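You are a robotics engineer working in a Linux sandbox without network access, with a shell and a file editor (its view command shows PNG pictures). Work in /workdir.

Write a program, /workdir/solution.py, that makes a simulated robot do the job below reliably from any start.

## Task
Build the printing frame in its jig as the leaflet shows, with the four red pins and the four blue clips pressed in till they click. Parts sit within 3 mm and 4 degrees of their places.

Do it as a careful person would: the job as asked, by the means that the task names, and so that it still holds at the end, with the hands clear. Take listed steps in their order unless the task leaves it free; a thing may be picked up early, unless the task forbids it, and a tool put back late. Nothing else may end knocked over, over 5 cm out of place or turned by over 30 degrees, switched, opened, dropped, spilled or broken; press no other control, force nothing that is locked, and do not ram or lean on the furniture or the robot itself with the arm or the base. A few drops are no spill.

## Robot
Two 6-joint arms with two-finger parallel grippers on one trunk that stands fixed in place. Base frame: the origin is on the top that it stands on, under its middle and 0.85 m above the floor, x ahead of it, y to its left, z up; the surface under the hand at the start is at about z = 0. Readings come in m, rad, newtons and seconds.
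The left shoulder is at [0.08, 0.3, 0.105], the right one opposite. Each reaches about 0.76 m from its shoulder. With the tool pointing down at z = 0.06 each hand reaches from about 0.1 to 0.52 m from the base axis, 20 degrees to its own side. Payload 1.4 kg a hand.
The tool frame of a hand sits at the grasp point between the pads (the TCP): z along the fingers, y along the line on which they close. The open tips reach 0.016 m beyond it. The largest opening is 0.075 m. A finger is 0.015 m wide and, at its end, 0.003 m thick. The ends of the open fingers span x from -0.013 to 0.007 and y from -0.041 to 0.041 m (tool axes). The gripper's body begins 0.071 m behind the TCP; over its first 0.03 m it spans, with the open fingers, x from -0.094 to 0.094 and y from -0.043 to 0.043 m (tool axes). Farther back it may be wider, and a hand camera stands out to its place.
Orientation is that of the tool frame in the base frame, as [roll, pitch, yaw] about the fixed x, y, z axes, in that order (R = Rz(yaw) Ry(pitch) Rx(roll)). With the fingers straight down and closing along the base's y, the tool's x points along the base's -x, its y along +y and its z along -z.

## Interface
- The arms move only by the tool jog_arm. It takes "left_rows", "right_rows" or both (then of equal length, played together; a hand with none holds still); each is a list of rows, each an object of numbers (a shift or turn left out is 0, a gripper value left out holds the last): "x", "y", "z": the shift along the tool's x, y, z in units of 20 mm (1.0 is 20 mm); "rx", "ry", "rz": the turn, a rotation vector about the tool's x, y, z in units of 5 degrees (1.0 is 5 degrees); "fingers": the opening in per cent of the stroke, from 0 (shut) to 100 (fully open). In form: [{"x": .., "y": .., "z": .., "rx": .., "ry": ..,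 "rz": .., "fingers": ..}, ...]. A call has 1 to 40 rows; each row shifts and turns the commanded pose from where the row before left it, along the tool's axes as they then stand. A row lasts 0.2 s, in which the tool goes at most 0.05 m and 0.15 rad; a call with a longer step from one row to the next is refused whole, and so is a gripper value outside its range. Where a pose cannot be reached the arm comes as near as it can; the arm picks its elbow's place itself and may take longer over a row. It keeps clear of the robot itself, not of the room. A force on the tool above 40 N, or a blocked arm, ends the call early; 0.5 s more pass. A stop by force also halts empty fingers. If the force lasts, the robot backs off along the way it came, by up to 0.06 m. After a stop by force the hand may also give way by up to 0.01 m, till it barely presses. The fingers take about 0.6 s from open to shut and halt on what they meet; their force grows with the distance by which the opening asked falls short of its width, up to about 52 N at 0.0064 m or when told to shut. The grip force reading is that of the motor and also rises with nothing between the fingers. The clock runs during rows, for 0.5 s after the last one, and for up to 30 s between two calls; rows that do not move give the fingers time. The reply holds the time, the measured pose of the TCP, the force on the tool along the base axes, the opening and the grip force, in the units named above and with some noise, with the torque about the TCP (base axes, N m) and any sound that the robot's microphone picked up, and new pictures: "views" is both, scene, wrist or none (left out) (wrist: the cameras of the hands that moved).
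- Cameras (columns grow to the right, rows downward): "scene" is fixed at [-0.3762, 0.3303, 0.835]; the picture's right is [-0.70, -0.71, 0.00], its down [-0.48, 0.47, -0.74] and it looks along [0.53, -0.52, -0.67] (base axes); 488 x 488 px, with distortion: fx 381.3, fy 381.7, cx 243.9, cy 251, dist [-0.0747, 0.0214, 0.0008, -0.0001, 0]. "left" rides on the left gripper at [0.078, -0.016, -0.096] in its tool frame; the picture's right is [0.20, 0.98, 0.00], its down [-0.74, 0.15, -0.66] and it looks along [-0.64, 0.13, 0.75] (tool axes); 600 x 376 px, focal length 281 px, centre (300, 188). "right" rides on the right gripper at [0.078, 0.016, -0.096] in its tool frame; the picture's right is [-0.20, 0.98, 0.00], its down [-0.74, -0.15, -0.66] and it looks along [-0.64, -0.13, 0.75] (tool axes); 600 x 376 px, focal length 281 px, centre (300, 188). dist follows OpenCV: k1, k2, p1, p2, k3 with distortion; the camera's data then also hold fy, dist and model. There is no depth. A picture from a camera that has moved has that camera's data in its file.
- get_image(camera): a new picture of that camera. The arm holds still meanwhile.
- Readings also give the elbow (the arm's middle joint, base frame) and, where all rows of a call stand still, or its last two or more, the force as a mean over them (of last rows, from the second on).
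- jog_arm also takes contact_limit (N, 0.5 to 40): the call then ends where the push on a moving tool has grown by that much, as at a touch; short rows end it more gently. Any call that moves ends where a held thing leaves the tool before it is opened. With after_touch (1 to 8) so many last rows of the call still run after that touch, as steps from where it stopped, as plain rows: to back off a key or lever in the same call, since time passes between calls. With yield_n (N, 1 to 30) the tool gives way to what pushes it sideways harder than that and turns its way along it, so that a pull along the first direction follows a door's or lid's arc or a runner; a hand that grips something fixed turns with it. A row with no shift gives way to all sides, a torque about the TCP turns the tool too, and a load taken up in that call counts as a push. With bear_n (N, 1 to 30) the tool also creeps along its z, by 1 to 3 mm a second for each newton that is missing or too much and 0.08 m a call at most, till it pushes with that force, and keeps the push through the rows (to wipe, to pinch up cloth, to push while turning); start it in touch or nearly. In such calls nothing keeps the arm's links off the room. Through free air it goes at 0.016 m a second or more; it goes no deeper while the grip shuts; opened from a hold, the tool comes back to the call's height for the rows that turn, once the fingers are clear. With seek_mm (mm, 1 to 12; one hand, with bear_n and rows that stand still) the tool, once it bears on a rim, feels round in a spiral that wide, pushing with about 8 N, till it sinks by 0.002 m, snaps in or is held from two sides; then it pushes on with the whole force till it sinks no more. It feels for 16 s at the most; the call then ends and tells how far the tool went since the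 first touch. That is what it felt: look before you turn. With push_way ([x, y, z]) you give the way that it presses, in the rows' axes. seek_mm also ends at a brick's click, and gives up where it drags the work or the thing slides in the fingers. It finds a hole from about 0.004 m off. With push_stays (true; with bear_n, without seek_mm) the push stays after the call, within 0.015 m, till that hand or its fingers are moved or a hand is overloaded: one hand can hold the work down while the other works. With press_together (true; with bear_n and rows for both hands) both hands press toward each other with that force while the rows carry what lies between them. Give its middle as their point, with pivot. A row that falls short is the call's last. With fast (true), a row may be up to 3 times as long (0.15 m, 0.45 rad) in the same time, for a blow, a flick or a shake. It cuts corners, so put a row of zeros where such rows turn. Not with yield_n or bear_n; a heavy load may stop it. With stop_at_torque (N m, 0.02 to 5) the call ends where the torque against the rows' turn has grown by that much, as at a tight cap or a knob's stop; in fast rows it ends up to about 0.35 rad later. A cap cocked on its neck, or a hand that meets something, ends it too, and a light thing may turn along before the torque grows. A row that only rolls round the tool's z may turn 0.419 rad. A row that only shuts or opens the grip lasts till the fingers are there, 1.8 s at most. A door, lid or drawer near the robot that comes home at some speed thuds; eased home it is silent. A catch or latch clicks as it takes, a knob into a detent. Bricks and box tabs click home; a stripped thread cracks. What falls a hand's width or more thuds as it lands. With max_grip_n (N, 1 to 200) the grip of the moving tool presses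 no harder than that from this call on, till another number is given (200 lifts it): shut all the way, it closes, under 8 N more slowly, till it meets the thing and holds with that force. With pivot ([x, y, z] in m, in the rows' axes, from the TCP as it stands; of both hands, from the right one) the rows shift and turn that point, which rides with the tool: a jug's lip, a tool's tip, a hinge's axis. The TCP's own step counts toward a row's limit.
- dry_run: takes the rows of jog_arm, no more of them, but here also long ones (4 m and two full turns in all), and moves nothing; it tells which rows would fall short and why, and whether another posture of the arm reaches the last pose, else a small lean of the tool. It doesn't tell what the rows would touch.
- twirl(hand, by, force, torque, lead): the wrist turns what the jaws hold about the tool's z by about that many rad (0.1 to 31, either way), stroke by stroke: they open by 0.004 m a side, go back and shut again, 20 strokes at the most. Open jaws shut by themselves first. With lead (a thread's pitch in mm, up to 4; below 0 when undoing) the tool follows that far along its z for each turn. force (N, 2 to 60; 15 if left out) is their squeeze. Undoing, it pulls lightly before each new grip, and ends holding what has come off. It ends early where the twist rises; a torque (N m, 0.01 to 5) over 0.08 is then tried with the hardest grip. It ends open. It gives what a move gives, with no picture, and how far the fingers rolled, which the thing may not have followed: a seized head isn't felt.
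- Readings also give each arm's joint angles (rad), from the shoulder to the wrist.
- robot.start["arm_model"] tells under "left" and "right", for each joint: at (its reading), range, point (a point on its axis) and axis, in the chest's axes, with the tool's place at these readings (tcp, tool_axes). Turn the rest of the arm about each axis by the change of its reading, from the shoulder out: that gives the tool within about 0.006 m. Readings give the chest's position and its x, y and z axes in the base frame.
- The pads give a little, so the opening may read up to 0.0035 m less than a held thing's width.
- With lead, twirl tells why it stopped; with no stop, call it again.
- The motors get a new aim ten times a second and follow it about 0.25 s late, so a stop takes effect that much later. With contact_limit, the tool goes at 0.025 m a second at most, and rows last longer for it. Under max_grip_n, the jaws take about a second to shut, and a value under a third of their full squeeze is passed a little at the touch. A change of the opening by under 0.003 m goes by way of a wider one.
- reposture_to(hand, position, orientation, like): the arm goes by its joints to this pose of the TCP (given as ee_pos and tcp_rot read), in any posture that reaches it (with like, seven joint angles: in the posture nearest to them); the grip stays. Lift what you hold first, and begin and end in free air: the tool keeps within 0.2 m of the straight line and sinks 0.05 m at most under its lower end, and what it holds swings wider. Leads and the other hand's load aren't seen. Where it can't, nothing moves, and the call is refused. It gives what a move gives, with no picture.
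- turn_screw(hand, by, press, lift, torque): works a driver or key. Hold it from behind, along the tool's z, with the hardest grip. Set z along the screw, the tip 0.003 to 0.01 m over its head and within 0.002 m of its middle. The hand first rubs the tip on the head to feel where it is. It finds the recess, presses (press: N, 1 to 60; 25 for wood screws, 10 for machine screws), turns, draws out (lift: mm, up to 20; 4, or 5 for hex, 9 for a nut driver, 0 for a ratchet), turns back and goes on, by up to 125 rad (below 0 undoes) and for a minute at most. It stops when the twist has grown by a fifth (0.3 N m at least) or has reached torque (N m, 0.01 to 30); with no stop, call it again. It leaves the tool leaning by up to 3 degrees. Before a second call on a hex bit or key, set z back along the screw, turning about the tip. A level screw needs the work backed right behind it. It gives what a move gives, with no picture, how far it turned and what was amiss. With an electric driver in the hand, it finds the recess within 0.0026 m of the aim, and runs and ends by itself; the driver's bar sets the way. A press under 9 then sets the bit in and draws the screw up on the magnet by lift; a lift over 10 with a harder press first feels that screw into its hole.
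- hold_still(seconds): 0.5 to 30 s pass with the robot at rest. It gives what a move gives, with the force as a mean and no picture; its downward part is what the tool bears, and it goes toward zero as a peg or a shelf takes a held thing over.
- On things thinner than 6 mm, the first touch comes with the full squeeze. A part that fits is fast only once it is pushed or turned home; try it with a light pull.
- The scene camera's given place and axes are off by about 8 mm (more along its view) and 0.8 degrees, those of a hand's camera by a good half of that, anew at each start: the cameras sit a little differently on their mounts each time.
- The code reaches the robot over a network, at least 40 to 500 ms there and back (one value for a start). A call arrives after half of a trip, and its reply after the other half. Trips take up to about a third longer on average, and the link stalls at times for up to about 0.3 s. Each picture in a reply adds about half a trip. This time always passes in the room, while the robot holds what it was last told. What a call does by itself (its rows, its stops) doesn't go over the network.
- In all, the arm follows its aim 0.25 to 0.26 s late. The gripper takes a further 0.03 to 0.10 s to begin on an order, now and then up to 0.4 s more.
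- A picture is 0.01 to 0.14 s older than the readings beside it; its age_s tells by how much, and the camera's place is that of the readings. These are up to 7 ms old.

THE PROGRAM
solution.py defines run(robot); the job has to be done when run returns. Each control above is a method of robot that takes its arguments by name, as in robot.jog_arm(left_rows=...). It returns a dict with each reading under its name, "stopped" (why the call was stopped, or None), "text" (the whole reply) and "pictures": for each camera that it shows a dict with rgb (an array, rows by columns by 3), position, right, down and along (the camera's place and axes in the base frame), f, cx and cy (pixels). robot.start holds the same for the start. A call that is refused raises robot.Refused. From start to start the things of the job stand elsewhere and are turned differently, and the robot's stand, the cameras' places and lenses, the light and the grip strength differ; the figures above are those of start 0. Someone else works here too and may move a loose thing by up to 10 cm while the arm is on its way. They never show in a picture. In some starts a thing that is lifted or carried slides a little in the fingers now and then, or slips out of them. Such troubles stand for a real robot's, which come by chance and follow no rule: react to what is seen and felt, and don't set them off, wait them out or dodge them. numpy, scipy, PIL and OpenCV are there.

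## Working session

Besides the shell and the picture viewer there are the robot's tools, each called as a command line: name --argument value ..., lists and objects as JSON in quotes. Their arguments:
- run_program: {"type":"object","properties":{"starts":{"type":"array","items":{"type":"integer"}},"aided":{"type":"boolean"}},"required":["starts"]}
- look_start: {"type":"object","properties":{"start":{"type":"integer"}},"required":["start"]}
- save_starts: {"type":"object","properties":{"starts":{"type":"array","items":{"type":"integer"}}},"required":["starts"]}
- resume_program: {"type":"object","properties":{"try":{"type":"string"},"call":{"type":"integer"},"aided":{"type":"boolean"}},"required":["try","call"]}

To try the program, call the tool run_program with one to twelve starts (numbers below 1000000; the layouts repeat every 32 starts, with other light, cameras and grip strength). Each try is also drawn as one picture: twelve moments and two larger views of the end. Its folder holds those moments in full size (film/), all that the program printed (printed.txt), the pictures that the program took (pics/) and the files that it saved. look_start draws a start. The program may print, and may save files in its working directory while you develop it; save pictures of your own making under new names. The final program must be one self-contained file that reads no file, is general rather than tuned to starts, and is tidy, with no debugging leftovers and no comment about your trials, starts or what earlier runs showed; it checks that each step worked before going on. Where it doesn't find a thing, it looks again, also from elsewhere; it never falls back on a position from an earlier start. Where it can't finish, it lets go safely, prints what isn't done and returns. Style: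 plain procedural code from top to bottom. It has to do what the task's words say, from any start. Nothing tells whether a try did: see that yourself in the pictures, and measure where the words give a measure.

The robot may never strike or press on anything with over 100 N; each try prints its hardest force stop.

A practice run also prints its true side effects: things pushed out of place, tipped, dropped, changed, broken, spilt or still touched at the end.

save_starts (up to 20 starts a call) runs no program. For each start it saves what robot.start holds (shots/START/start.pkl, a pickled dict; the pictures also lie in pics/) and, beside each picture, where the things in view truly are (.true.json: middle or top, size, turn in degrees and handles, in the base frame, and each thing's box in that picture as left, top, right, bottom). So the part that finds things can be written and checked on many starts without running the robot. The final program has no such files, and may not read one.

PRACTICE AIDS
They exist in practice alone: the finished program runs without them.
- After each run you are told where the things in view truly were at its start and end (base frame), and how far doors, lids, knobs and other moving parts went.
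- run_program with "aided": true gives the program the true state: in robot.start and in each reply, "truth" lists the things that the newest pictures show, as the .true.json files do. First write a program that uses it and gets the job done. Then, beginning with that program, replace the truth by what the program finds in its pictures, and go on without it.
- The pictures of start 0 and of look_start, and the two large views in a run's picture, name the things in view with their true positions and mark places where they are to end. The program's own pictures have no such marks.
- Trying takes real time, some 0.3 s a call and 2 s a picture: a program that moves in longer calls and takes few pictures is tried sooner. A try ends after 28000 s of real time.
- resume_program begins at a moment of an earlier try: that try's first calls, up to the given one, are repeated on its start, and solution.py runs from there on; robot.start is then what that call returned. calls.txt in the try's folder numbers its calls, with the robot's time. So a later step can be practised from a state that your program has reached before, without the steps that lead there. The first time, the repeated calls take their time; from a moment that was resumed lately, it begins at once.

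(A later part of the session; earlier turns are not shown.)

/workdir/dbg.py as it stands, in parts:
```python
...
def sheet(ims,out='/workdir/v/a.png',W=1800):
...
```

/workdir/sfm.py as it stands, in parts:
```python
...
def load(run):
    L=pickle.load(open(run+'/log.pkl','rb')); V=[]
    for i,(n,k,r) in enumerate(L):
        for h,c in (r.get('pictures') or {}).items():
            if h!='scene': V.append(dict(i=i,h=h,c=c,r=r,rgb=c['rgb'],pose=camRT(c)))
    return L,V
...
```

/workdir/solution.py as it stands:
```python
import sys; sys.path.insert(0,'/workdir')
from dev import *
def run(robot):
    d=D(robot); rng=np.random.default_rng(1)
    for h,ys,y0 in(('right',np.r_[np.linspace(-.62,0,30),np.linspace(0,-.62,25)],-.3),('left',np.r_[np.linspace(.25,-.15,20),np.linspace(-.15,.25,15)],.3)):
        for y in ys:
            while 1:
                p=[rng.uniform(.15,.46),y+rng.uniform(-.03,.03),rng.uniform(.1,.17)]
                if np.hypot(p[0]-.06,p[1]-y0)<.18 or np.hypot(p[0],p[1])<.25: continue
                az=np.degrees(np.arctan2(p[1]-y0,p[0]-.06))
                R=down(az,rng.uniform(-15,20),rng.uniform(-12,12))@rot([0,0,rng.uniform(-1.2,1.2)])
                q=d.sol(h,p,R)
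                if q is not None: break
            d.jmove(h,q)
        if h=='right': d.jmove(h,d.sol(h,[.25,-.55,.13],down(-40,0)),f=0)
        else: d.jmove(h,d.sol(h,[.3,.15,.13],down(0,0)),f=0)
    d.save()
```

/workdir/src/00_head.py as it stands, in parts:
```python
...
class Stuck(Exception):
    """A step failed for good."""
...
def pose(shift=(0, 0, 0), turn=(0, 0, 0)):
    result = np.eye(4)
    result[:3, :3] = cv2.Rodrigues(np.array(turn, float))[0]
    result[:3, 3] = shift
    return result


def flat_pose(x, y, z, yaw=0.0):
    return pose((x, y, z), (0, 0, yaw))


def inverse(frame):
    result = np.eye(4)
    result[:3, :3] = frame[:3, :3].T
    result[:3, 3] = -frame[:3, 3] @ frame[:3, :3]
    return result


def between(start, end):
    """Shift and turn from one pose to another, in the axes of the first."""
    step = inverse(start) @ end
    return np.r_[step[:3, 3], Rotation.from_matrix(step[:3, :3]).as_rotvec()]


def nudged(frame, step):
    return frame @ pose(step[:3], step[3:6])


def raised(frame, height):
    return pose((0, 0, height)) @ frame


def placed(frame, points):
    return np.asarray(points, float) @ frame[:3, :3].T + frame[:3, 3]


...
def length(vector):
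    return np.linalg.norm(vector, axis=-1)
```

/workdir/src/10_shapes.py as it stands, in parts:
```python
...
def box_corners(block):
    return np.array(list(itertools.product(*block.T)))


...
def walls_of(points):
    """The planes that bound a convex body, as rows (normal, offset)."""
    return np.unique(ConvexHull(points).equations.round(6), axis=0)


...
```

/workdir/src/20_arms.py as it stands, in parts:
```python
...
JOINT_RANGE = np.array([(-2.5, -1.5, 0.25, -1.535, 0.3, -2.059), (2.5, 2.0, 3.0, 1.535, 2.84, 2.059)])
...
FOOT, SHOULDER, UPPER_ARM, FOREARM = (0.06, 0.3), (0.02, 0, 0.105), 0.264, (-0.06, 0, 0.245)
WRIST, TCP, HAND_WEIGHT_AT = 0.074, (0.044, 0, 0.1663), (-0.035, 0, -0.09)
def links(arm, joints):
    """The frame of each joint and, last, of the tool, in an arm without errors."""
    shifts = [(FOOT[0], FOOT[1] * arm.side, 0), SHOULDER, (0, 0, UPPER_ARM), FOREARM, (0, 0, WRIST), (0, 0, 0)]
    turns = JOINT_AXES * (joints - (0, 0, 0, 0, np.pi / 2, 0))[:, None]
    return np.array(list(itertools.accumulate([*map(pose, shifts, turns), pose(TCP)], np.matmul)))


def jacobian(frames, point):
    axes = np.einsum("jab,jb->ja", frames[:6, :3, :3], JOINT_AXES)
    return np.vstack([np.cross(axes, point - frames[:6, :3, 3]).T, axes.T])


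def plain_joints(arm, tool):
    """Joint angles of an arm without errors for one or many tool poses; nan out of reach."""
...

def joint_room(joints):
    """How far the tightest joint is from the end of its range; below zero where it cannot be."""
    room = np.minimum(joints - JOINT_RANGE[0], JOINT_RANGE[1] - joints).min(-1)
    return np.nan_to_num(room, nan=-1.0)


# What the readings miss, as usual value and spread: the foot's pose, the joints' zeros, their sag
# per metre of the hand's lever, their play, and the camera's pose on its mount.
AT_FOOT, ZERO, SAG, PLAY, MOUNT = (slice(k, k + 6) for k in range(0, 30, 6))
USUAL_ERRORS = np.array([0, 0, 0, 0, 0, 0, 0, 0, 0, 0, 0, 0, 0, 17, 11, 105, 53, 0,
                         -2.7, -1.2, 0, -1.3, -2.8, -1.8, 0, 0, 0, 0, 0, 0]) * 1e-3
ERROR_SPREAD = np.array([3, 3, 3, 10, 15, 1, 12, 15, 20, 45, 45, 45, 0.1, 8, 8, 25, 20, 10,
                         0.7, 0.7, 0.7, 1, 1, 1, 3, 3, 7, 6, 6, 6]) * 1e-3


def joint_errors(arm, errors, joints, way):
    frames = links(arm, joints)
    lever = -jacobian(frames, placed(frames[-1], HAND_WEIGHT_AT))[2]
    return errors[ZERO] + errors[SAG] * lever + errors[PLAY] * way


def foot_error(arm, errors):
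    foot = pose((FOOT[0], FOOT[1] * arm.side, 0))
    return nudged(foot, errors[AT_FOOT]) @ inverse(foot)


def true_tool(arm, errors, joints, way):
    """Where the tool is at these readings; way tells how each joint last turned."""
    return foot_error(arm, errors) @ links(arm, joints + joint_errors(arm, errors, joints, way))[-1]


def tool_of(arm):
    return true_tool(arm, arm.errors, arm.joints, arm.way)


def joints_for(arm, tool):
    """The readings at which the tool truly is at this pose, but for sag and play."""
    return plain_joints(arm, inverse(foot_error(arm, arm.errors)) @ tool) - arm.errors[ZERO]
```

```bash
cd /workdir; export OMP_NUM_THREADS=1; python3 - <<'E'
s=open('src/20_arms.py').read()
s=s[:s.index('def joint_room')]
s+='''# What the readings miss, as usual value and spread: the foot's pose, the joints' zeros, their sag
# per metre of the hand's lever, their play, and the camera's pose on its mount.
AT_FOOT, ZERO, SAG, PLAY, MOUNT = (slice(k, k + 6) for k in range(0, 30, 6))
USUAL_ERRORS = np.array([(0, 0, 0, 0, -10, 0), (0, 0, 0, 0, 0, 0), (0, 22, 0, 120, 75, 4),
                         (-2.7, -1.2, 0, -1.3, -2.8, -1.8), (0, 0, 0, 0, 0, 0)]).ravel() * 1e-3
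ERROR_SPREAD = np.array([(3, 3, 3, 8, 12, 1), (12, 12, 12, 45, 45, 45), (0.1, 6, 12, 25, 20, 5),
                         (0.4, 0.4, 0.4, 0.4, 0.4, 0.4), (3, 3, 7, 5, 5, 5)]).ravel() * 1e-3


def joint_errors(arm, errors, readings, way):
    """What the readings lack of the true angles; way tells how each joint last turned."""
    frames = links(arm, readings + errors[ZERO])
    lever = -jacobian(frames, placed(frames[-1], HAND_WEIGHT_AT))[2]
    return errors[ZERO] + errors[SAG] * lever + errors[PLAY] * way


def foot_error(arm, errors):
    foot = pose((FOOT[0], FOOT[1] * arm.side, 0))
    return nudged(foot, errors[AT_FOOT]) @ inverse(foot)


def true_tool(arm, errors, readings, way):
    return foot_error(arm, errors) @ links(arm, readings + joint_errors(arm, errors, readings, way))[-1]


def tool_of(arm):
    return true_tool(arm, arm.errors, arm.readings, arm.way)


def angles_of(arm):
    return arm.readings + joint_errors(arm, arm.errors, arm.readings, arm.way)


def angles_for(arm, tool):
    return plain_joints(arm, inverse(foot_error(arm, arm.errors)) @ tool)


def tool_at(arm, angles):
    return foot_error(arm, arm.errors) @ links(arm, angles)[-1]


def joint_room(arm, angles):
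    """How far the tightest joint is from the end of its range; below zero out of reach."""
    readings = angles - arm.errors[ZERO]
    room = np.minimum(readings - JOINT_RANGE[0], JOINT_RANGE[1] - readings).min(-1)
    return np.nan_to_num(room, nan=-1.0)


# ---------------------------------------------------------------- the hand's shape

STROKE, TIP = 75 * MM, 15 * MM
FINGER = [(15, -3, 7.7, 2.5), (-13, -22, 8.2, 6.5), (-50, -46, 8.5, 25), (-64, -50, 9, 25)]
HAND_BODY = [box(-94, 12, -45, 45, -170, -64), box(12, 94, -35, 35, -125, -78)]


def finger_parts(gap):
    """Corners of the fingers' convex pieces in the tool frame, from FINGER's cuts (z, x, x, thickness)."""
    cuts = [np.array([(x, y, z) for x in (near, far) for y in (0, thick)]) * MM + (0, gap / 2, 0)
            for z, far, near, thick in FINGER]
    return [np.vstack(pair) * (1, side, 1) for pair in zip(cuts, cuts[1:]) for side in (1, -1)]


def hand_corners(gap):
    return np.vstack(finger_parts(gap) + [box_corners(b) for b in HAND_BODY])


def lowest(tools, points):
    """Height of the lowest of these tool-frame points, for one or many tool poses."""
    return (tools[..., 2, :3] @ points.T).min(-1) + tools[..., 2, 3]
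'''
open('src/20_arms.py','w').write(s)
E
cat > src/25_motion.py <<'E'
# ---------------------------------------------------------------- moving

FRICTION = np.array([5.5, 20, 15.5, 17, 16, 14]) * 1e-3
STIFFNESS = np.array([80, 80, 80, 10, 10, 10])
SMALLEST_TURN = np.array([0.8, 0.8, 0.8, 1.5, 1.5, 2.5]) * 1e-3
CLEAR_HEIGHT = 65 * MM


def tool_reading(arm, reply):
    turn = Rotation.from_euler("xyz", reply[arm.name + "_tcp_rot"])
    return pose(reply[arm.name + "_ee_pos"], turn.as_rotvec())


def camera_reading(picture):
    turn = Rotation.from_matrix(np.column_stack([picture[k] for k in ("right", "down", "along")]))
    return pose(picture["position"], turn.as_rotvec())


def take_readings(arm, reply):
    arm.reply = reply
    arm.readings = plain_joints(arm, tool_reading(arm, reply))
    arm.gap = reply[arm.name + "_finger_gap"]


def new_arm(robot, name):
    """aim is the joints' command, bias what it needs beyond their friction, load what the hand holds."""
    arm = SimpleNamespace(robot=robot, name=name, side=1 if name == "left" else -1, errors=USUAL_ERRORS.copy(),
                          way=np.zeros(6), bias=np.zeros(6), aim_known=False, load=None, grip=None, sightings=[])
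    take_readings(arm, robot.start)
    arm.aim = arm.readings.copy()
    arm.mount = inverse(tool_reading(arm, robot.start)) @ camera_reading(robot.start["pictures"][name])
    return arm


def send(arm, aims, opening=None, rest=1, **options):
    """Plays joint aims as rows, one row each unless the step is too long. True if they ran to the end."""
    rows, frame = [], links(arm, arm.aim)[-1]
    for begin, end in zip([arm.aim, *aims], aims):
        step = between(frame, links(arm, end)[-1])
        for aim in np.linspace(begin, end, int(max(length(step[:3]) / 0.04, length(step[3:]) / 0.125)) + 2)[1:]:
            step, frame = between(frame, links(arm, aim)[-1]), links(arm, aim)[-1]
            rows.append(dict(zip(("x", "y", "z", "rx", "ry", "rz"), np.r_[step[:3] / 0.02, step[3:] / (5 * DEG)].tolist())))
    rows += [{"x": 0} for _ in range(rest)]
    if opening is not None:
        rows[0]["fingers"] = float(np.clip(100 * opening / STROKE, 0, 100))
    for first in range(0, len(rows), 40):
        take_readings(arm, arm.robot.jog_arm(**{arm.name + "_rows": rows[first:first + 40]}, **options))
        if arm.reply["stopped"]:
            arm.aim, arm.aim_known = arm.readings + arm.way * FRICTION, False
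            return False
    arm.aim = aims[-1] if len(aims) else arm.aim
    return True


def drive(arm, path, free=True, **options):
    """Takes the joints through these true angles, each aimed ahead by its friction.

    After a free move, one that should touch nothing, what is left of the lag goes into the bias.
    """
    aims, here = [arm.aim], angles_of(arm)
    for angles in path:
        turning = np.abs(angles - here) > SMALLEST_TURN
        arm.way = np.where(turning, np.sign(angles - here), arm.way)
        readings = angles - joint_errors(arm, arm.errors, angles - arm.errors[ZERO], arm.way)
        aim = np.clip(readings + arm.bias + arm.way * FRICTION, JOINT_RANGE[0], JOINT_RANGE[1])
        aims.append(np.where(turning, aim, aims[-1]))
        here = np.where(turning, angles, here)
    before = arm.readings
    done = send(arm, aims[1:], **options)
    if done and free:
        lag = arm.aim - arm.readings - arm.way * FRICTION
        if not arm.aim_known:
            slid = np.abs(arm.readings - before) > 0.03
            arm.aim, lag, arm.aim_known = arm.aim - lag * slid, lag * ~slid, slid[1:4].all()
        arm.bias = np.clip(lag, -0.02, 0.02)
    return done


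def eased(count):
    return (1 - np.cos(np.linspace(0, np.pi, count + 1)[1:])) / 2


def line(arm, begin, end, pace=12 * MM):
    """True angles along the straight line between two tool poses, as far as it can be reached."""
    step = between(begin, end)
    count = int(max(length(step[:3]), 0.2 * length(step[3:])) / pace) + 2
    path = angles_for(arm, np.array([nudged(begin, step * share) for share in eased(count)]))
    return list(itertools.takewhile(lambda angles: np.isfinite(angles).all(), path))


def miss(arm, tool):
    """How far the tool is from a pose, a turn counting as at 0.1 m from the TCP."""
    step = between(tool_of(arm), tool)
    return max(length(step[:3]), 0.1 * length(step[3:]))


def settle(arm, tool, within=0.6 * MM, tries=4):
    for _ in range(tries):
        if miss(arm, tool) < within:
            break
        drive(arm, line(arm, tool_of(arm), tool))
    return miss(arm, tool) < within


def bulk(arm):
    """Corners of the hand and of what it holds, in the tool frame."""
    corners = hand_corners(arm.gap)
    return np.vstack([corners, placed(arm.grip, arm.load.shape.corners)]) if arm.load else corners


def lifted_clear(arm, angles, corners, height):
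    """These angles, or the like with the tool raised until nothing of it is under that height."""
    for _ in range(30):
        tool = tool_at(arm, angles)
        lack = height - lowest(tool, corners)
        if lack < 0.5 * MM:
            break
        higher = angles_for(arm, raised(tool, min(lack, 10 * MM)))
        angles = higher if joint_room(arm, higher) > 0.02 else angles - (0, 0.02, 0, 0, 0, 0)
    return angles


def travel(arm, tool, height=CLEAR_HEIGHT, **options):
    """Up, across above that height, and down to a tool pose."""
    corners, goal = bulk(arm), angles_for(arm, tool)
    if joint_room(arm, goal) < 0:
        raise Stuck(f"the {arm.name} arm cannot reach")
    begin, end = (lifted_clear(arm, angles, corners, height) for angles in (angles_of(arm), goal))
    count = int(np.abs((end - begin) * (2, 2, 2, 1, 1, 1)).max() / (0.07 if arm.load else 0.1)) + 2
    path = line(arm, tool_of(arm), tool_at(arm, begin), 20 * MM)
    path += [lifted_clear(arm, begin + (end - begin) * share, corners, height) for share in eased(count)]
    path += line(arm, tool_at(arm, end), tool)
    if not drive(arm, path, **options):
        raise Stuck(f"the {arm.name} arm was stopped: {arm.reply['stopped']}")


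def park(arm):
    travel(arm, tool_at(arm, np.array([0.6 * arm.side, -0.45, 1.7, 1.3, np.pi / 2, 0])))
E
cat > src/35_looking.py <<'E'
# ---------------------------------------------------------------- looking

def camera_on(arm, errors):
    return nudged(arm.mount, errors[MOUNT])


def aim_view(arm, view):
    """Gives a view the poses that follow from the arm's calibration as it now stands."""
    view.tool = true_tool(arm, arm.errors, view.readings, view.way)
    view.camera = view.tool @ camera_on(arm, arm.errors)
    return view


def look(arm):
    reply = arm.robot.get_image(camera=arm.name)
    take_readings(arm, reply)
    picture = reply["pictures"][arm.name]
    hand = [walls_of(points) for points in finger_parts(arm.gap) + [box_corners(HAND_BODY[0])]]
    return aim_view(arm, SimpleNamespace(
        rgb=picture["rgb"], focal=picture["f"], centre=np.array([picture["cx"], picture["cy"]]) - 0.5, keyed={},
        readings=arm.readings, way=arm.way, hand=hand, hand_doubt=1.5 * MM))


def viewpoints(arm, target, distances, above_centre=0.3):
    """Reachable tool poses that show the target above the fingers, their angles and the sight's slant."""
    slants = [(0, 0)] + [(slant * DEG, side) for slant in (15, 30, 45, 58) for side in np.arange(12) * np.pi / 6]
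    grid = np.array([(*s, spin, d) for s in slants for spin in np.arange(18) * np.pi / 9 for d in distances])
    slant, side, spin, distance = grid.T
    sight = Rotation.from_euler("ZYZ", np.c_[side, np.pi - slant, spin])
    cameras = np.tile(np.eye(4), (len(grid), 1, 1))
    cameras[:, :3, :3] = (sight * Rotation.from_rotvec((-above_centre, 0, 0))).as_matrix()
    cameras[:, :3, 3] = target - sight.apply((0, 0, 1)) * distance[:, None]
    tools = cameras @ inverse(camera_on(arm, arm.errors))
    angles = angles_for(arm, tools)
    corners = bulk(arm)
    good = (joint_room(arm, angles) > 0.06) & (lowest(tools, corners) > CLEAR_HEIGHT) & in_free_air(tools, corners)
    good &= (np.abs(angles[:, 4] - np.pi / 2) < 0.8) & (tools[:, 2, 2] < -0.4)
    return tools[good], angles[good], slant[good]


def in_free_air(tools, corners):
    """Whether the hand keeps off the robot's trunk and feet and stays short of what stands behind the work."""
    points = np.einsum("...ab,kb->...ka", tools[..., :3, :3], corners) + tools[..., None, :3, 3]
    x, y, z = np.moveaxis(points, -1, 0)
    return ((np.hypot(x, y) > 0.15) & (np.hypot(x - FOOT[0], np.abs(y) - FOOT[1]) > 0.1) & (x < 0.53)).all(-1)


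def look_at(arm, target, distance, avoid=()):
    """Looks at a point from as steeply above as the arm can, and from elsewhere than the views to avoid."""
    tools, angles, slant = viewpoints(arm, target, distance * np.array([1, 1.2, 1.5, 2]))
    if not len(tools):
        return None
    eyes = (tools @ camera_on(arm, arm.errors))[:, :3, 3]
    cost = slant + 2 * np.log(length(eyes - target)) + 0.1 * length(angles - angles_of(arm))
    for view in avoid:
        cost += 1.5 * np.exp(-(length(eyes - view.camera[:3, 3]) / (0.4 * distance)) ** 2)
    travel(arm, tools[cost.argmin()])
    return look(arm)


# ---------------------------------------------------------------- calibration on the jig

def camera_slopes(arm, view):
    """How the view's camera moves, in its own axes, for one spread of each error."""
    def camera(errors):
        return true_tool(arm, errors, view.readings, view.way) @ camera_on(arm, errors)
    here = camera(arm.errors)
    return np.array([between(here, camera(arm.errors + step)) for step in np.diag(ERROR_SPREAD) * 0.01]).T / 0.01


def carried_over(frame):
    """Turns a small step in the axes of a pose's parent into the same step in the pose's axes."""
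    back = frame[:3, :3].T
    return np.block([[back, back @ np.cross(frame[:3, 3], np.eye(3))], [np.zeros((3, 3)), back]])


def adjust(arm, jig, jig_doubt):
    """Fits the arm's errors, and the jig's place on the table, to all the arm's sightings of the jig."""
    noise = np.diag(np.array([0.3, 0.3, 0.3, 1.2, 1.2, 1.2]) ** 2) * 1e-6
    for _ in range(3):
        information = np.eye(33)
        pull = np.r_[(USUAL_ERRORS - arm.errors) / ERROR_SPREAD, 0, 0, 0]
        for view, seen, certainty in arm.sightings:
            expected = inverse(aim_view(arm, view).camera) @ jig.pose
            carry = carried_over(expected)
            slope = np.c_[-carry @ camera_slopes(arm, view), np.eye(6)[:, [0, 1, 5]] * jig_doubt]
            weight = np.linalg.inv(np.linalg.inv(certainty / 4 + np.eye(6)) + carry @ noise @ carry.T)
            misfit = between(expected, seen)
            if len(arm.sightings) > 3:
                weight /= 1 + misfit @ weight @ misfit / 40
            information += slope.T @ weight @ slope
            pull += slope.T @ weight @ misfit
        step = np.linalg.solve(information, pull)
        arm.errors = arm.errors + step[:30] * ERROR_SPREAD
        jig.pose = nudged(jig.pose, np.eye(6)[:, [0, 1, 5]] @ step[30:] * jig_doubt)
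    arm.doubt = np.linalg.inv(information)[:30, :30]
E
cat > devrun.py <<'E'
"""dev helpers appended to the built program"""
import pickle,time,sys
np.set_printoptions(precision=4,suppress=True,linewidth=200)
class Rec:
    def __init__(s,robot): s.r=robot; s.start=robot.start; s.Refused=robot.Refused; s.log=[('start',{},robot.start)]
    def __getattr__(s,n):
        if n in('r','log') or n.startswith('__'): raise AttributeError(n)
        def f(**k):
            r=getattr(s.r,n)(**k); s.log.append((n,k,r)); return r
        return f
    def __getstate__(s): return {}
    def save(s): pickle.dump(s.log,open('log.pkl','wb'))
def truth(reply,name): return [t for t in reply.get('truth',[]) if name in t['name']]
E
cat > build.py <<'E'
import glob,sys
s='\n\n'.join(open(f).read().rstrip()+'\n' for f in sorted(glob.glob('/workdir/src/[0-8]*.py')))
for f in sys.argv[1:]: s+='\n\n'+open(f).read()
open('/workdir/solution.py','w').write(s); compile(s,'solution.py','exec')
E
cat > x1.py <<'E'
def run(robot):
    robot=Rec(robot); V={}
    try:
        t=truth(robot.start,'jig')[0]; jig=SimpleNamespace(pose=flat_pose(*t['centre'][:2],0,t['yaw']*DEG),shape=SHAPES['jig']); print(t)
        arms=[new_arm(robot,n) for n in('right','left')]
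        park(arms[1])
        for arm in arms:
            V[arm.name]=[look_at(arm,np.array([.31,-.15,0]),.33)]
            tools,angles,slant=viewpoints(arm,jig.pose[:3,3],(.22,.26,.31,.36),.2); ok=slant<50*DEG; tools,angles=tools[ok],angles[ok]
            W=np.array([1,1,1,2,2,.7]); ch=[angles_of(arm)]; ii=[]
            for k in range(9):
                d=np.min([length((angles-c)*W) for c in ch],0); ii.append(d.argmax()); ch.append(angles[ii[-1]])
            for i in sorted(ii,key=lambda i:angles[i,5]):
                t0=time.time(); travel(arm,tools[i]); t1=time.time(); V[arm.name].append(look(arm))
                print(arm.name,angles[i].round(2),((angles_of(arm)-angles[i])*1000).round(),(arm.bias*1000).round(),round(t1-t0,1),round(time.time()-t1,1))
            park(arm)
        pickle.dump((arms,V,jig.pose),open('cal.pkl','wb'))
    finally: robot.save()
E
python3 build.py devrun.py x1.py; grep -n "jig" shots/0/pics/000_scene.true.json | head -3
```

```text
(no output)
```

run_program --starts '[0]' --aided true

```text
start 0: the program crashed; ended at 0 s after 0 calls; force stops 0; side effects: none; picture: runs/007_start0/film.png
truly, at the start (base frame, m): long frame bar middle [0.211, -0.46, 0.024], turned -90.0 degrees; short frame bar middle [0.314, -0.593, 0.02], turned 93.0 degrees; long frame bar middle [0.263, -0.46, 0.024], turned 90.0 degrees; short frame bar middle [0.415, -0.419, 0.02], turned 0.0 degrees; yellow mesh panel middle [0.427, 0.145, 0.016], turned -90.0 degrees; red corner pin middle [0.515, 0.01, 0.017], turned -23.0 degrees; blue mesh clip middle [0.056, -0.473, 0.005], turned 9.0 degrees; red corner pin middle [0.226, 0.195, 0.017], turned 17.0 degrees; blue mesh clip middle [0.566, -0.559, 0.006], turned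 61.0 degrees; red corner pin middle [0.327, 0.112, 0.025], turned 28.0 degrees; blue mesh clip middle [0.413, -0.52, 0.013], turned -63.0 degrees; red corner pin middle [0.243, 0.229, 0.017], turned -179.0 degrees; blue mesh clip middle [0.433, -0.609, 0.011], turned -122.0 degrees; mesh panel board middle [0.387, 0.145, 0.016], turned -90.0 degrees; front panel of the first station middle [0.127, -0.782, 0.0], its own corners [[0.088, -0.624, 0.0], [0.084, -0.925, 0.0], [0.19, -0.949, 0.0], [0.202, -0.63, 0.0]], 100% lying open; sample screen middle [0.425, 0.47, 0.013], turned -90.0 degrees
truly, at the end (base frame, m): long frame bar middle [0.211, -0.46, 0.024], turned -90.0 degrees; short frame bar middle [0.314, -0.593, 0.02], turned 93.0 degrees; long frame bar middle [0.263, -0.46, 0.024], turned 90.0 degrees; short frame bar middle [0.415, -0.419, 0.02], turned 0.0 degrees; yellow mesh panel middle [0.427, 0.145, 0.016], turned -90.0 degrees; red corner pin middle [0.515, 0.01, 0.017], turned -23.0 degrees; blue mesh clip middle [0.056, -0.473, 0.005], turned 9.0 degrees; red corner pin middle [0.226, 0.195, 0.017], turned 17.0 degrees; blue mesh clip middle [0.566, -0.559, 0.006], turned 61.0 degrees; red corner pin middle [0.327, 0.112, 0.025], turned 28.0 degrees; blue mesh clip middle [0.413, -0.52, 0.013], turned -63.0 degrees; red corner pin middle [0.243, 0.229, 0.017], turned -179.0 degrees; blue mesh clip middle [0.433, -0.609, 0.011], turned -122.0 degrees; mesh panel board middle [0.387, 0.145, 0.016], turned -90.0 degrees; front panel of the first station middle [0.127, -0.782, 0.0], its own corners [[0.088, -0.624, 0.0], [0.084, -0.925, 0.0], [0.19, -0.949, 0.0], [0.202, -0.63, 0.0]], 100% lying open; sample screen middle [0.425, 0.47, 0.013],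 turned -90.0 degrees
Traceback (most recent call last):
  File "solution.py", line 697, in run
    t=truth(robot.start,'jig')[0]; jig=SimpleNamespace(pose=flat_pose(*t['centre'][:2],0,t['yaw']*DEG),shape=SHAPES['jig']); print(t)
      ~~~~~~~~~~~~~~~~~~~~~~~~^^^
IndexError: list index out of range
```

```bash
cd /workdir; python3 - <<'E'
s=open('x1.py').read()
s=s.replace("t=truth(robot.start,'jig')[0]; jig=SimpleNamespace(pose=flat_pose(*t['centre'][:2],0,t['yaw']*DEG),shape=SHAPES['jig']); print(t)","t=truth(robot.start,'mesh panel board')[0]; jig=SimpleNamespace(pose=flat_pose(.312,t['centre'][1]-.295,0,90*DEG),shape=SHAPES['jig'])")
open('x1.py','w').write(s)
E
python3 build.py devrun.py x1.py; ls src
```

```text
00_head.py
10_shapes.py
20_arms.py
25_motion.py
30_edges.py
35_looking.py
```

run_program --starts '[0]' --aided true

```text
start 0: the program crashed; ended at 13 s after 3 calls; force stops 0; side effects: none; picture: runs/008_start0/film.png
truly, at the start (base frame, m): long frame bar middle [0.211, -0.46, 0.024], turned -90.0 degrees; short frame bar middle [0.314, -0.593, 0.02], turned 93.0 degrees; long frame bar middle [0.263, -0.46, 0.024], turned 90.0 degrees; short frame bar middle [0.415, -0.419, 0.02], turned 0.0 degrees; yellow mesh panel middle [0.427, 0.145, 0.016], turned -90.0 degrees; red corner pin middle [0.515, 0.01, 0.017], turned -23.0 degrees; blue mesh clip middle [0.056, -0.473, 0.005], turned 9.0 degrees; red corner pin middle [0.226, 0.195, 0.017], turned 17.0 degrees; blue mesh clip middle [0.566, -0.559, 0.006], turned 61.0 degrees; red corner pin middle [0.327, 0.112, 0.025], turned 28.0 degrees; blue mesh clip middle [0.413, -0.52, 0.013], turned -63.0 degrees; red corner pin middle [0.243, 0.229, 0.017],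 turned -179.0 degrees; blue mesh clip middle [0.433, -0.609, 0.011], turned -122.0 degrees; mesh panel board middle [0.387, 0.145, 0.016], turned -90.0 degrees; front panel of the first station middle [0.127, -0.782, 0.0], its own corners [[0.088, -0.624, 0.0], [0.084, -0.925, 0.0], [0.19, -0.949, 0.0], [0.202, -0.63, 0.0]], 100% lying open; sample screen middle [0.425, 0.47, 0.013], turned -90.0 degrees
truly, at the end (base frame, m): long frame bar middle [0.211, -0.46, 0.024], turned -90.0 degrees; short frame bar middle [0.314, -0.593, 0.02], turned 93.0 degrees; long frame bar middle [0.263, -0.46, 0.024], turned 90.0 degrees; short frame bar middle [0.415, -0.419, 0.02], turned 0.0 degrees; yellow mesh panel middle [0.427, 0.145, 0.016], turned -90.0 degrees; red corner pin middle [0.515, 0.01, 0.017], turned -23.0 degrees; blue mesh clip middle [0.056, -0.473, 0.005], turned 9.0 degrees; blue mesh clip middle [0.566, -0.559, 0.006], turned 61.0 degrees; blue mesh clip middle [0.413, -0.52, 0.013], turned -63.0 degrees; blue mesh clip middle [0.433, -0.609, 0.011], turned -122.0 degrees; frame jig middle [0.312, -0.15, 0.013], turned -90.0 degrees; small squeegee middle [0.237, 0.47, 0.034], turned -90.0 degrees; sample screen middle [0.425, 0.47, 0.013], turned -90.0 degrees; frame bar board middle [0.351, -0.46, 0.004], turned -90.0 degrees; mesh panel board middle [0.387, 0.145, 0.016], turned -90.0 degrees; printing frame leaflet middle [0.655, -0.041, 0.133], turned -90.0 degrees
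Traceback (most recent call last):
  File "solution.py", line 701, in run
    V[arm.name]=[look_at(arm,np.array([.31,-.15,0]),.33)]
                 ~~~~~~~^^^^^^^^^^^^^^^^^^^^^^^^^^^^^^^^
  File "solution.py", line 638, in look_at
    return look(arm)
  File "solution.py", line 596, in look
    take_readings(arm, reply)
    ~~~~~~~~~~~~~^^^^^^^^^^^^
  File "solution.py", line 325, in take_readings
    arm.readings = plain_joints(arm, tool_reading(arm, reply))
                                     ~~~~~~~~~~~~^^^^^^^^^^^^
  File "solution.py", line 314, in tool_reading
    turn = Rotation.from_euler("xyz", reply[arm.name + "_tcp_rot"])
                                      ~~~~~^^^^^^^^^^^^^^^^^^^^^^^
KeyError: 'right_tcp_rot'
```

```bash
cd /workdir; python3 - <<'E'
import pickle
L=pickle.load(open('runs/008_start0/log.pkl','rb'))
for n,k,r in L[1:]: print(n,[(a,len(b)) for a,b in k.items()],r.get('stopped'),r.get('t'))
r=L[-1][2]; print(r.keys()); print(r['text'][:300]); print({a:b for a,b in r['pictures']['right'].items() if a!='rgb'})
E
sed -i 's/^    reply = arm.robot.get_image(camera=arm.name)\n//' src/35_looking.py; python3 - <<'E'
s=open('/workdir/src/35_looking.py').read()
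s=s.replace('''    reply = arm.robot.get_image(camera=arm.name)
    take_readings(arm, reply)
    picture = reply["pictures"][arm.name]
''','''    send(arm, [], views="wrist")
    picture = arm.reply["pictures"][arm.name]
''')
open('/workdir/src/35_looking.py','w').write(s)
E
python3 build.py devrun.py x1.py
```

```text
jog_arm [('left_rows', 24)] None 5.4
jog_arm [('right_rows', 35)] None 13.0
get_image [('camera', 5)] None None
dict_keys(['stopped', 'text', 'taken', 'truth', 'pictures'])
taken
{'position': array([ 0.3112, -0.1503,  0.3307]), 'right': array([ 0.9378, -0.3472,  0.0025]), 'down': array([-0.3328, -0.8969,  0.2911]), 'along': array([-0.0989, -0.2738, -0.9567]), 'f': 280.9, 'cx': 300.0, 'cy': 188.0, 'age_s': 0.03}
```

run_program --starts '[0]' --aided true

```text
start 0: the program crashed; ended at 161 s after 46 calls; force stops 0; side effects: none; picture: runs/009_start0/film.png
truly, at the start (base frame, m): long frame bar middle [0.211, -0.46, 0.024], turned -90.0 degrees; short frame bar middle [0.314, -0.593, 0.02], turned 93.0 degrees; long frame bar middle [0.263, -0.46, 0.024], turned 90.0 degrees; short frame bar middle [0.415, -0.419, 0.02], turned 0.0 degrees; yellow mesh panel middle [0.427, 0.145, 0.016], turned -90.0 degrees; red corner pin middle [0.515, 0.01, 0.017], turned -23.0 degrees; blue mesh clip middle [0.056, -0.473, 0.005], turned 9.0 degrees; red corner pin middle [0.226, 0.195, 0.017], turned 17.0 degrees; blue mesh clip middle [0.566, -0.559, 0.006], turned 61.0 degrees; red corner pin middle [0.327, 0.112, 0.025], turned 28.0 degrees; blue mesh clip middle [0.413, -0.52, 0.013], turned -63.0 degrees; red corner pin middle [0.243, 0.229, 0.017], turned -179.0 degrees; blue mesh clip middle [0.433, -0.609, 0.011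], turned -122.0 degrees; mesh panel board middle [0.387, 0.145, 0.016], turned -90.0 degrees; front panel of the first station middle [0.127, -0.782, 0.0], its own corners [[0.088, -0.624, 0.0], [0.084, -0.925, 0.0], [0.19, -0.949, 0.0], [0.202, -0.63, 0.0]], 100% lying open; sample screen middle [0.425, 0.47, 0.013], turned -90.0 degrees
truly, at the end (base frame, m): long frame bar middle [0.211, -0.46, 0.024], turned -90.0 degrees; short frame bar middle [0.314, -0.593, 0.02], turned 93.0 degrees; long frame bar middle [0.263, -0.46, 0.024], turned 90.0 degrees; short frame bar middle [0.415, -0.419, 0.02], turned 0.0 degrees; yellow mesh panel middle [0.427, 0.145, 0.016], turned -90.0 degrees; red corner pin middle [0.515, 0.01, 0.017], turned -23.0 degrees; blue mesh clip middle [0.056, -0.473, 0.005], turned 9.0 degrees; blue mesh clip middle [0.566, -0.559, 0.006], turned 61.0 degrees; blue mesh clip middle [0.413, -0.52, 0.013], turned -63.0 degrees; blue mesh clip middle [0.433, -0.609, 0.011], turned -122.0 degrees; small squeegee middle [0.237, 0.47, 0.034], turned -90.0 degrees; frame bar board middle [0.351, -0.46, 0.004], turned -90.0 degrees; sample screen middle [0.425, 0.47, 0.013], turned -90.0 degrees; frame jig middle [0.312, -0.15, 0.013], turned -90.0 degrees; mesh panel board middle [0.387, 0.145, 0.016], turned -90.0 degrees
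right [ 0.27  0.24  1.6   1.47  1.82 -1.91] [-1.  1. 13. -5.  6.  0.] [ 0. -0. -0.  0. -0. -0.] 14.6 2.0
right [ 0.28 -0.44  2.28  0.98  1.81 -1.88] [ 2. -8. -4.  6.  1.  0.] [-0.  8.  5. -6. -0.  2.] 4.8 1.8
right [ 1.04  0.25  1.7   1.45  1.06 -1.79] [ -2.   7.   9. -11.   2.   3.] [ 1. -1. -3.  3. -2. -3.] 4.8 2.3
right [ 1.03 -0.35  2.45  0.78  1.07 -1.79] [-6. -7. -6.  9.  6. -0.] [ 7.  5.  4. -6. -8.  1.] 4.5 2.5
right [-0.09  0.3   1.75  1.44  2.22 -0.02] [ 12.   5.   4.  -7. -12.  -3.] [-4.  0. -1.  1.  4.  3.] 11.5 1.6
right [0.98 0.03 1.89 1.26 1.17 0.36] [-5.  1. -2.  5.  5.  2.] [ 1. -1. -0. -3. -1. -0.] 6.0 2.1
right [0.39 0.44 1.48 1.46 1.72 0.53] [ 4. -9.  5. -7. -4. -2.] [-4.  9. -6.  5.  4.  2.] 4.8 1.6
right [ 0.49 -0.46  2.27  0.94  1.65  0.73] [  1.   7. -13.  14.   0.   7.] [-5.  4.  6. -8.  2. -5.] 5.5 2.4
right [-0.16 -0.26  2.52  0.7   2.3   1.84] [ 6. 10.  0. -3. -4. -2.] [-11.  -6.   6.  -5.   5.  -3.] 5.7 2.5
left [-1.07  0.22  1.79  0.57  1.59 -1.96] [  1.  16.  -7.   6. -10.  -3.] [-15. -15.   7.  -4.  12.  -7.] 5.4 1.9
left [-0.71  0.18  2.17  0.06  0.93 -1.87] [-9. -2.  3. -0.  7. -9.] [ -6. -12.   4.  -4.   5.   2.] 3.1 1.6
left [-1.1   0.7   0.9   1.3   1.64 -1.87] [  7. -30.  29. -15.  -3.   3.] [-13.  18. -20.  12.   9.  -4.] 6.4 2.3
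left [-0.95  0.94  0.62  1.43  1.36 -0.69] [-6.  1. -7.  5.  4. -2.] [ -7.  18. -14.   7.   4.  -2.] 3.8 1.5
left [-0.69  0.24  1.71  0.8   0.91 -0.6 ] [ -2.  31. -15.   9.  -0.   1.] [ -5. -13.   1.  -1.   5.  -3.] 5.9 1.6
left [-1.15  0.3   1.24  1.33  1.68  0.25] [ 12. -18.   6.  -1.  -2.   0.] [-16.   5.  -5.  -0.   7.  -3.] 5.0 1.8
left [-0.85  0.66  0.86  1.45  1.33  1.57] [-9.  1. -7.  4.  2. -5.] [-7.  4.  1. -5.  6.  2.] 4.8 2.4
left [-0.94  0.4   1.47  0.91  1.38  1.75] [ 7. 20. -4.  1. -4. -3.] [-15. -17.   6.  -6.  11.   3.] 4.5 1.4
left [-1.33  0.89  0.84  1.38  2.08  1.85] [ -3. -34.  20. -11.  -1.   3.] [-12.  18. -14.   5.  13.  -2.] 4.9 2.1
Traceback (most recent call last):
  File "solution.py", line 709, in run
    pickle.dump((arms,V,jig.pose),open('cal.pkl','wb'))
    ~~~~~~~~~~~^^^^^^^^^^^^^^^^^^^^^^^^^^^^^^^^^^^^^^^^
_pickle.PicklingError: Can't pickle <class '<run_path>.Rec'>: import of module '<run_path>' failed
```

```bash
cd /workdir; export OMP_NUM_THREADS=1
cat >> dbg.py <<'E'
class Replay:
    class Refused(Exception): pass
    def __init__(s,run): s.log=pickle.load(open(run+'/log.pkl','rb')); s.start=s.log[0][2]; s.i=0
    def jog_arm(s,**k):
        s.i+=1; return s.log[s.i][2]
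def views_of(run):
    """all pictures of a logged run as views, with fresh arms; way from the commanded joint path"""
    rb=Replay(run); arms={n:new_arm(rb,n) for n in('left','right')}; V=[]; lag=[]
    cmd={n:links(a,a.readings)[-1] for n,a in arms.items()}; qa={n:a.readings.copy() for n,a in arms.items()}
    for i,(nm,k,r) in enumerate(rb.log[1:],1):
        for n,a in arms.items():
            if n+'_rows' not in k: continue
            for w in k[n+'_rows']:
                cmd[n]=cmd[n]@pose([w.get(c,0)*.02 for c in 'xyz'],[w.get(c,0)*5*DEG for c in('rx','ry','rz')]); q=plain_joints(a,cmd[n])
                a.way=np.where(abs(q-qa[n])>1e-4,np.sign(q-qa[n]),a.way); qa[n]=q
            take_readings(a,r); lag.append((n,a.way.copy(),qa[n]-a.readings,a.readings.copy(),i))
            if n in (r.get('pictures') or {}):
                rb.i=i-1; v=look(a); v.arm=a; v.i=i; v.reply=r; v.name=n; V.append(v)
    return arms,V,lag
E
cat > t2.py <<'E'
from dbg import *
for run in('runs/009_start0','runs/006_start0','runs/006_start1','runs/006_start2'):
  arms,V,lag=views_of(run)
  for n in arms:
    Z=[l for l in lag if l[0]==n]; W=np.array([l[1] for l in Z]); E=np.array([l[2] for l in Z])*1000
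    lev=np.array([-jacobian(links(arms[n],l[3]),placed(links(arms[n],l[3])[-1],HAND_WEIGHT_AT))[2] for l in Z]); out=[]
    for j in range(6):
        A=np.c_[np.ones(len(W)),W[:,j]]
        if j in(1,2): A=np.c_[A,lev[:,j]-.28,W[:,j]*(lev[:,j]-.28)]
        x=np.linalg.lstsq(A,E[:,j],rcond=None)[0]; out.append('%s s%.0f'%(x.round().astype(int),(E[:,j]-A@x).std()))
    print(run[5:],n[0],*out)
E
python3 t2.py
```

```text
009_start0 l [-1  9] s1 [ -6  18  15 117] s2 [-11  20  19 214] s6 [ 5 20] s5 [ 1 18] s3 [-2 18] s2
009_start0 r [0 7] s4 [ -4  24 -26 113] s2 [-2 19 43 -1] s2 [ 1 21] s2 [-4 15] s10 [ 1 11] s8
006_start0 l [0 7] s3 [ -2  22 -26  53] s4 [ -5  18 -58  55] s6 [ 2 15] s8 [-1 17] s3 [ 0 17] s4
006_start0 r [-1  7] s4 [-7 18 16 95] s6 [-4 21 -4 78] s8 [ 0 21] s5 [-1 18] s4 [-2 14] s3
006_start1 l [0 7] s3 [ -6  22 -18  46] s4 [  -3   15 -156  -28] s8 [-2 14] s8 [-1 17] s4 [ 1 14] s3
006_start1 r [0 8] s4 [ -6  19 -18  71] s4 [ 1 16 48 -4] s6 [ 0 21] s4 [-1 17] s4 [-1 15] s3
006_start2 l [0 5] s2 [-3 19 -1 47] s5 [  -8   18 -181  111] s5 [ 0 16] s8 [ 0 18] s4 [ 0 16] s2
006_start2 r [-2  5] s4 [-7 17  6 88] s6 [ -4  19 -50  73] s8 [ 0 18] s5 [ 0 19] s5 [-2 17] s3
```

```bash
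cd /workdir; export OMP_NUM_THREADS=1; python3 - <<'E'
from dbg import *
arms,V,lag=views_of('runs/009_start0')
sheet([v.rgb[...,::-1].copy() for v in V if 1][:6]+[v.rgb[...,::-1].copy() for v in V][10:16])
E
```

```text
(no output)
```

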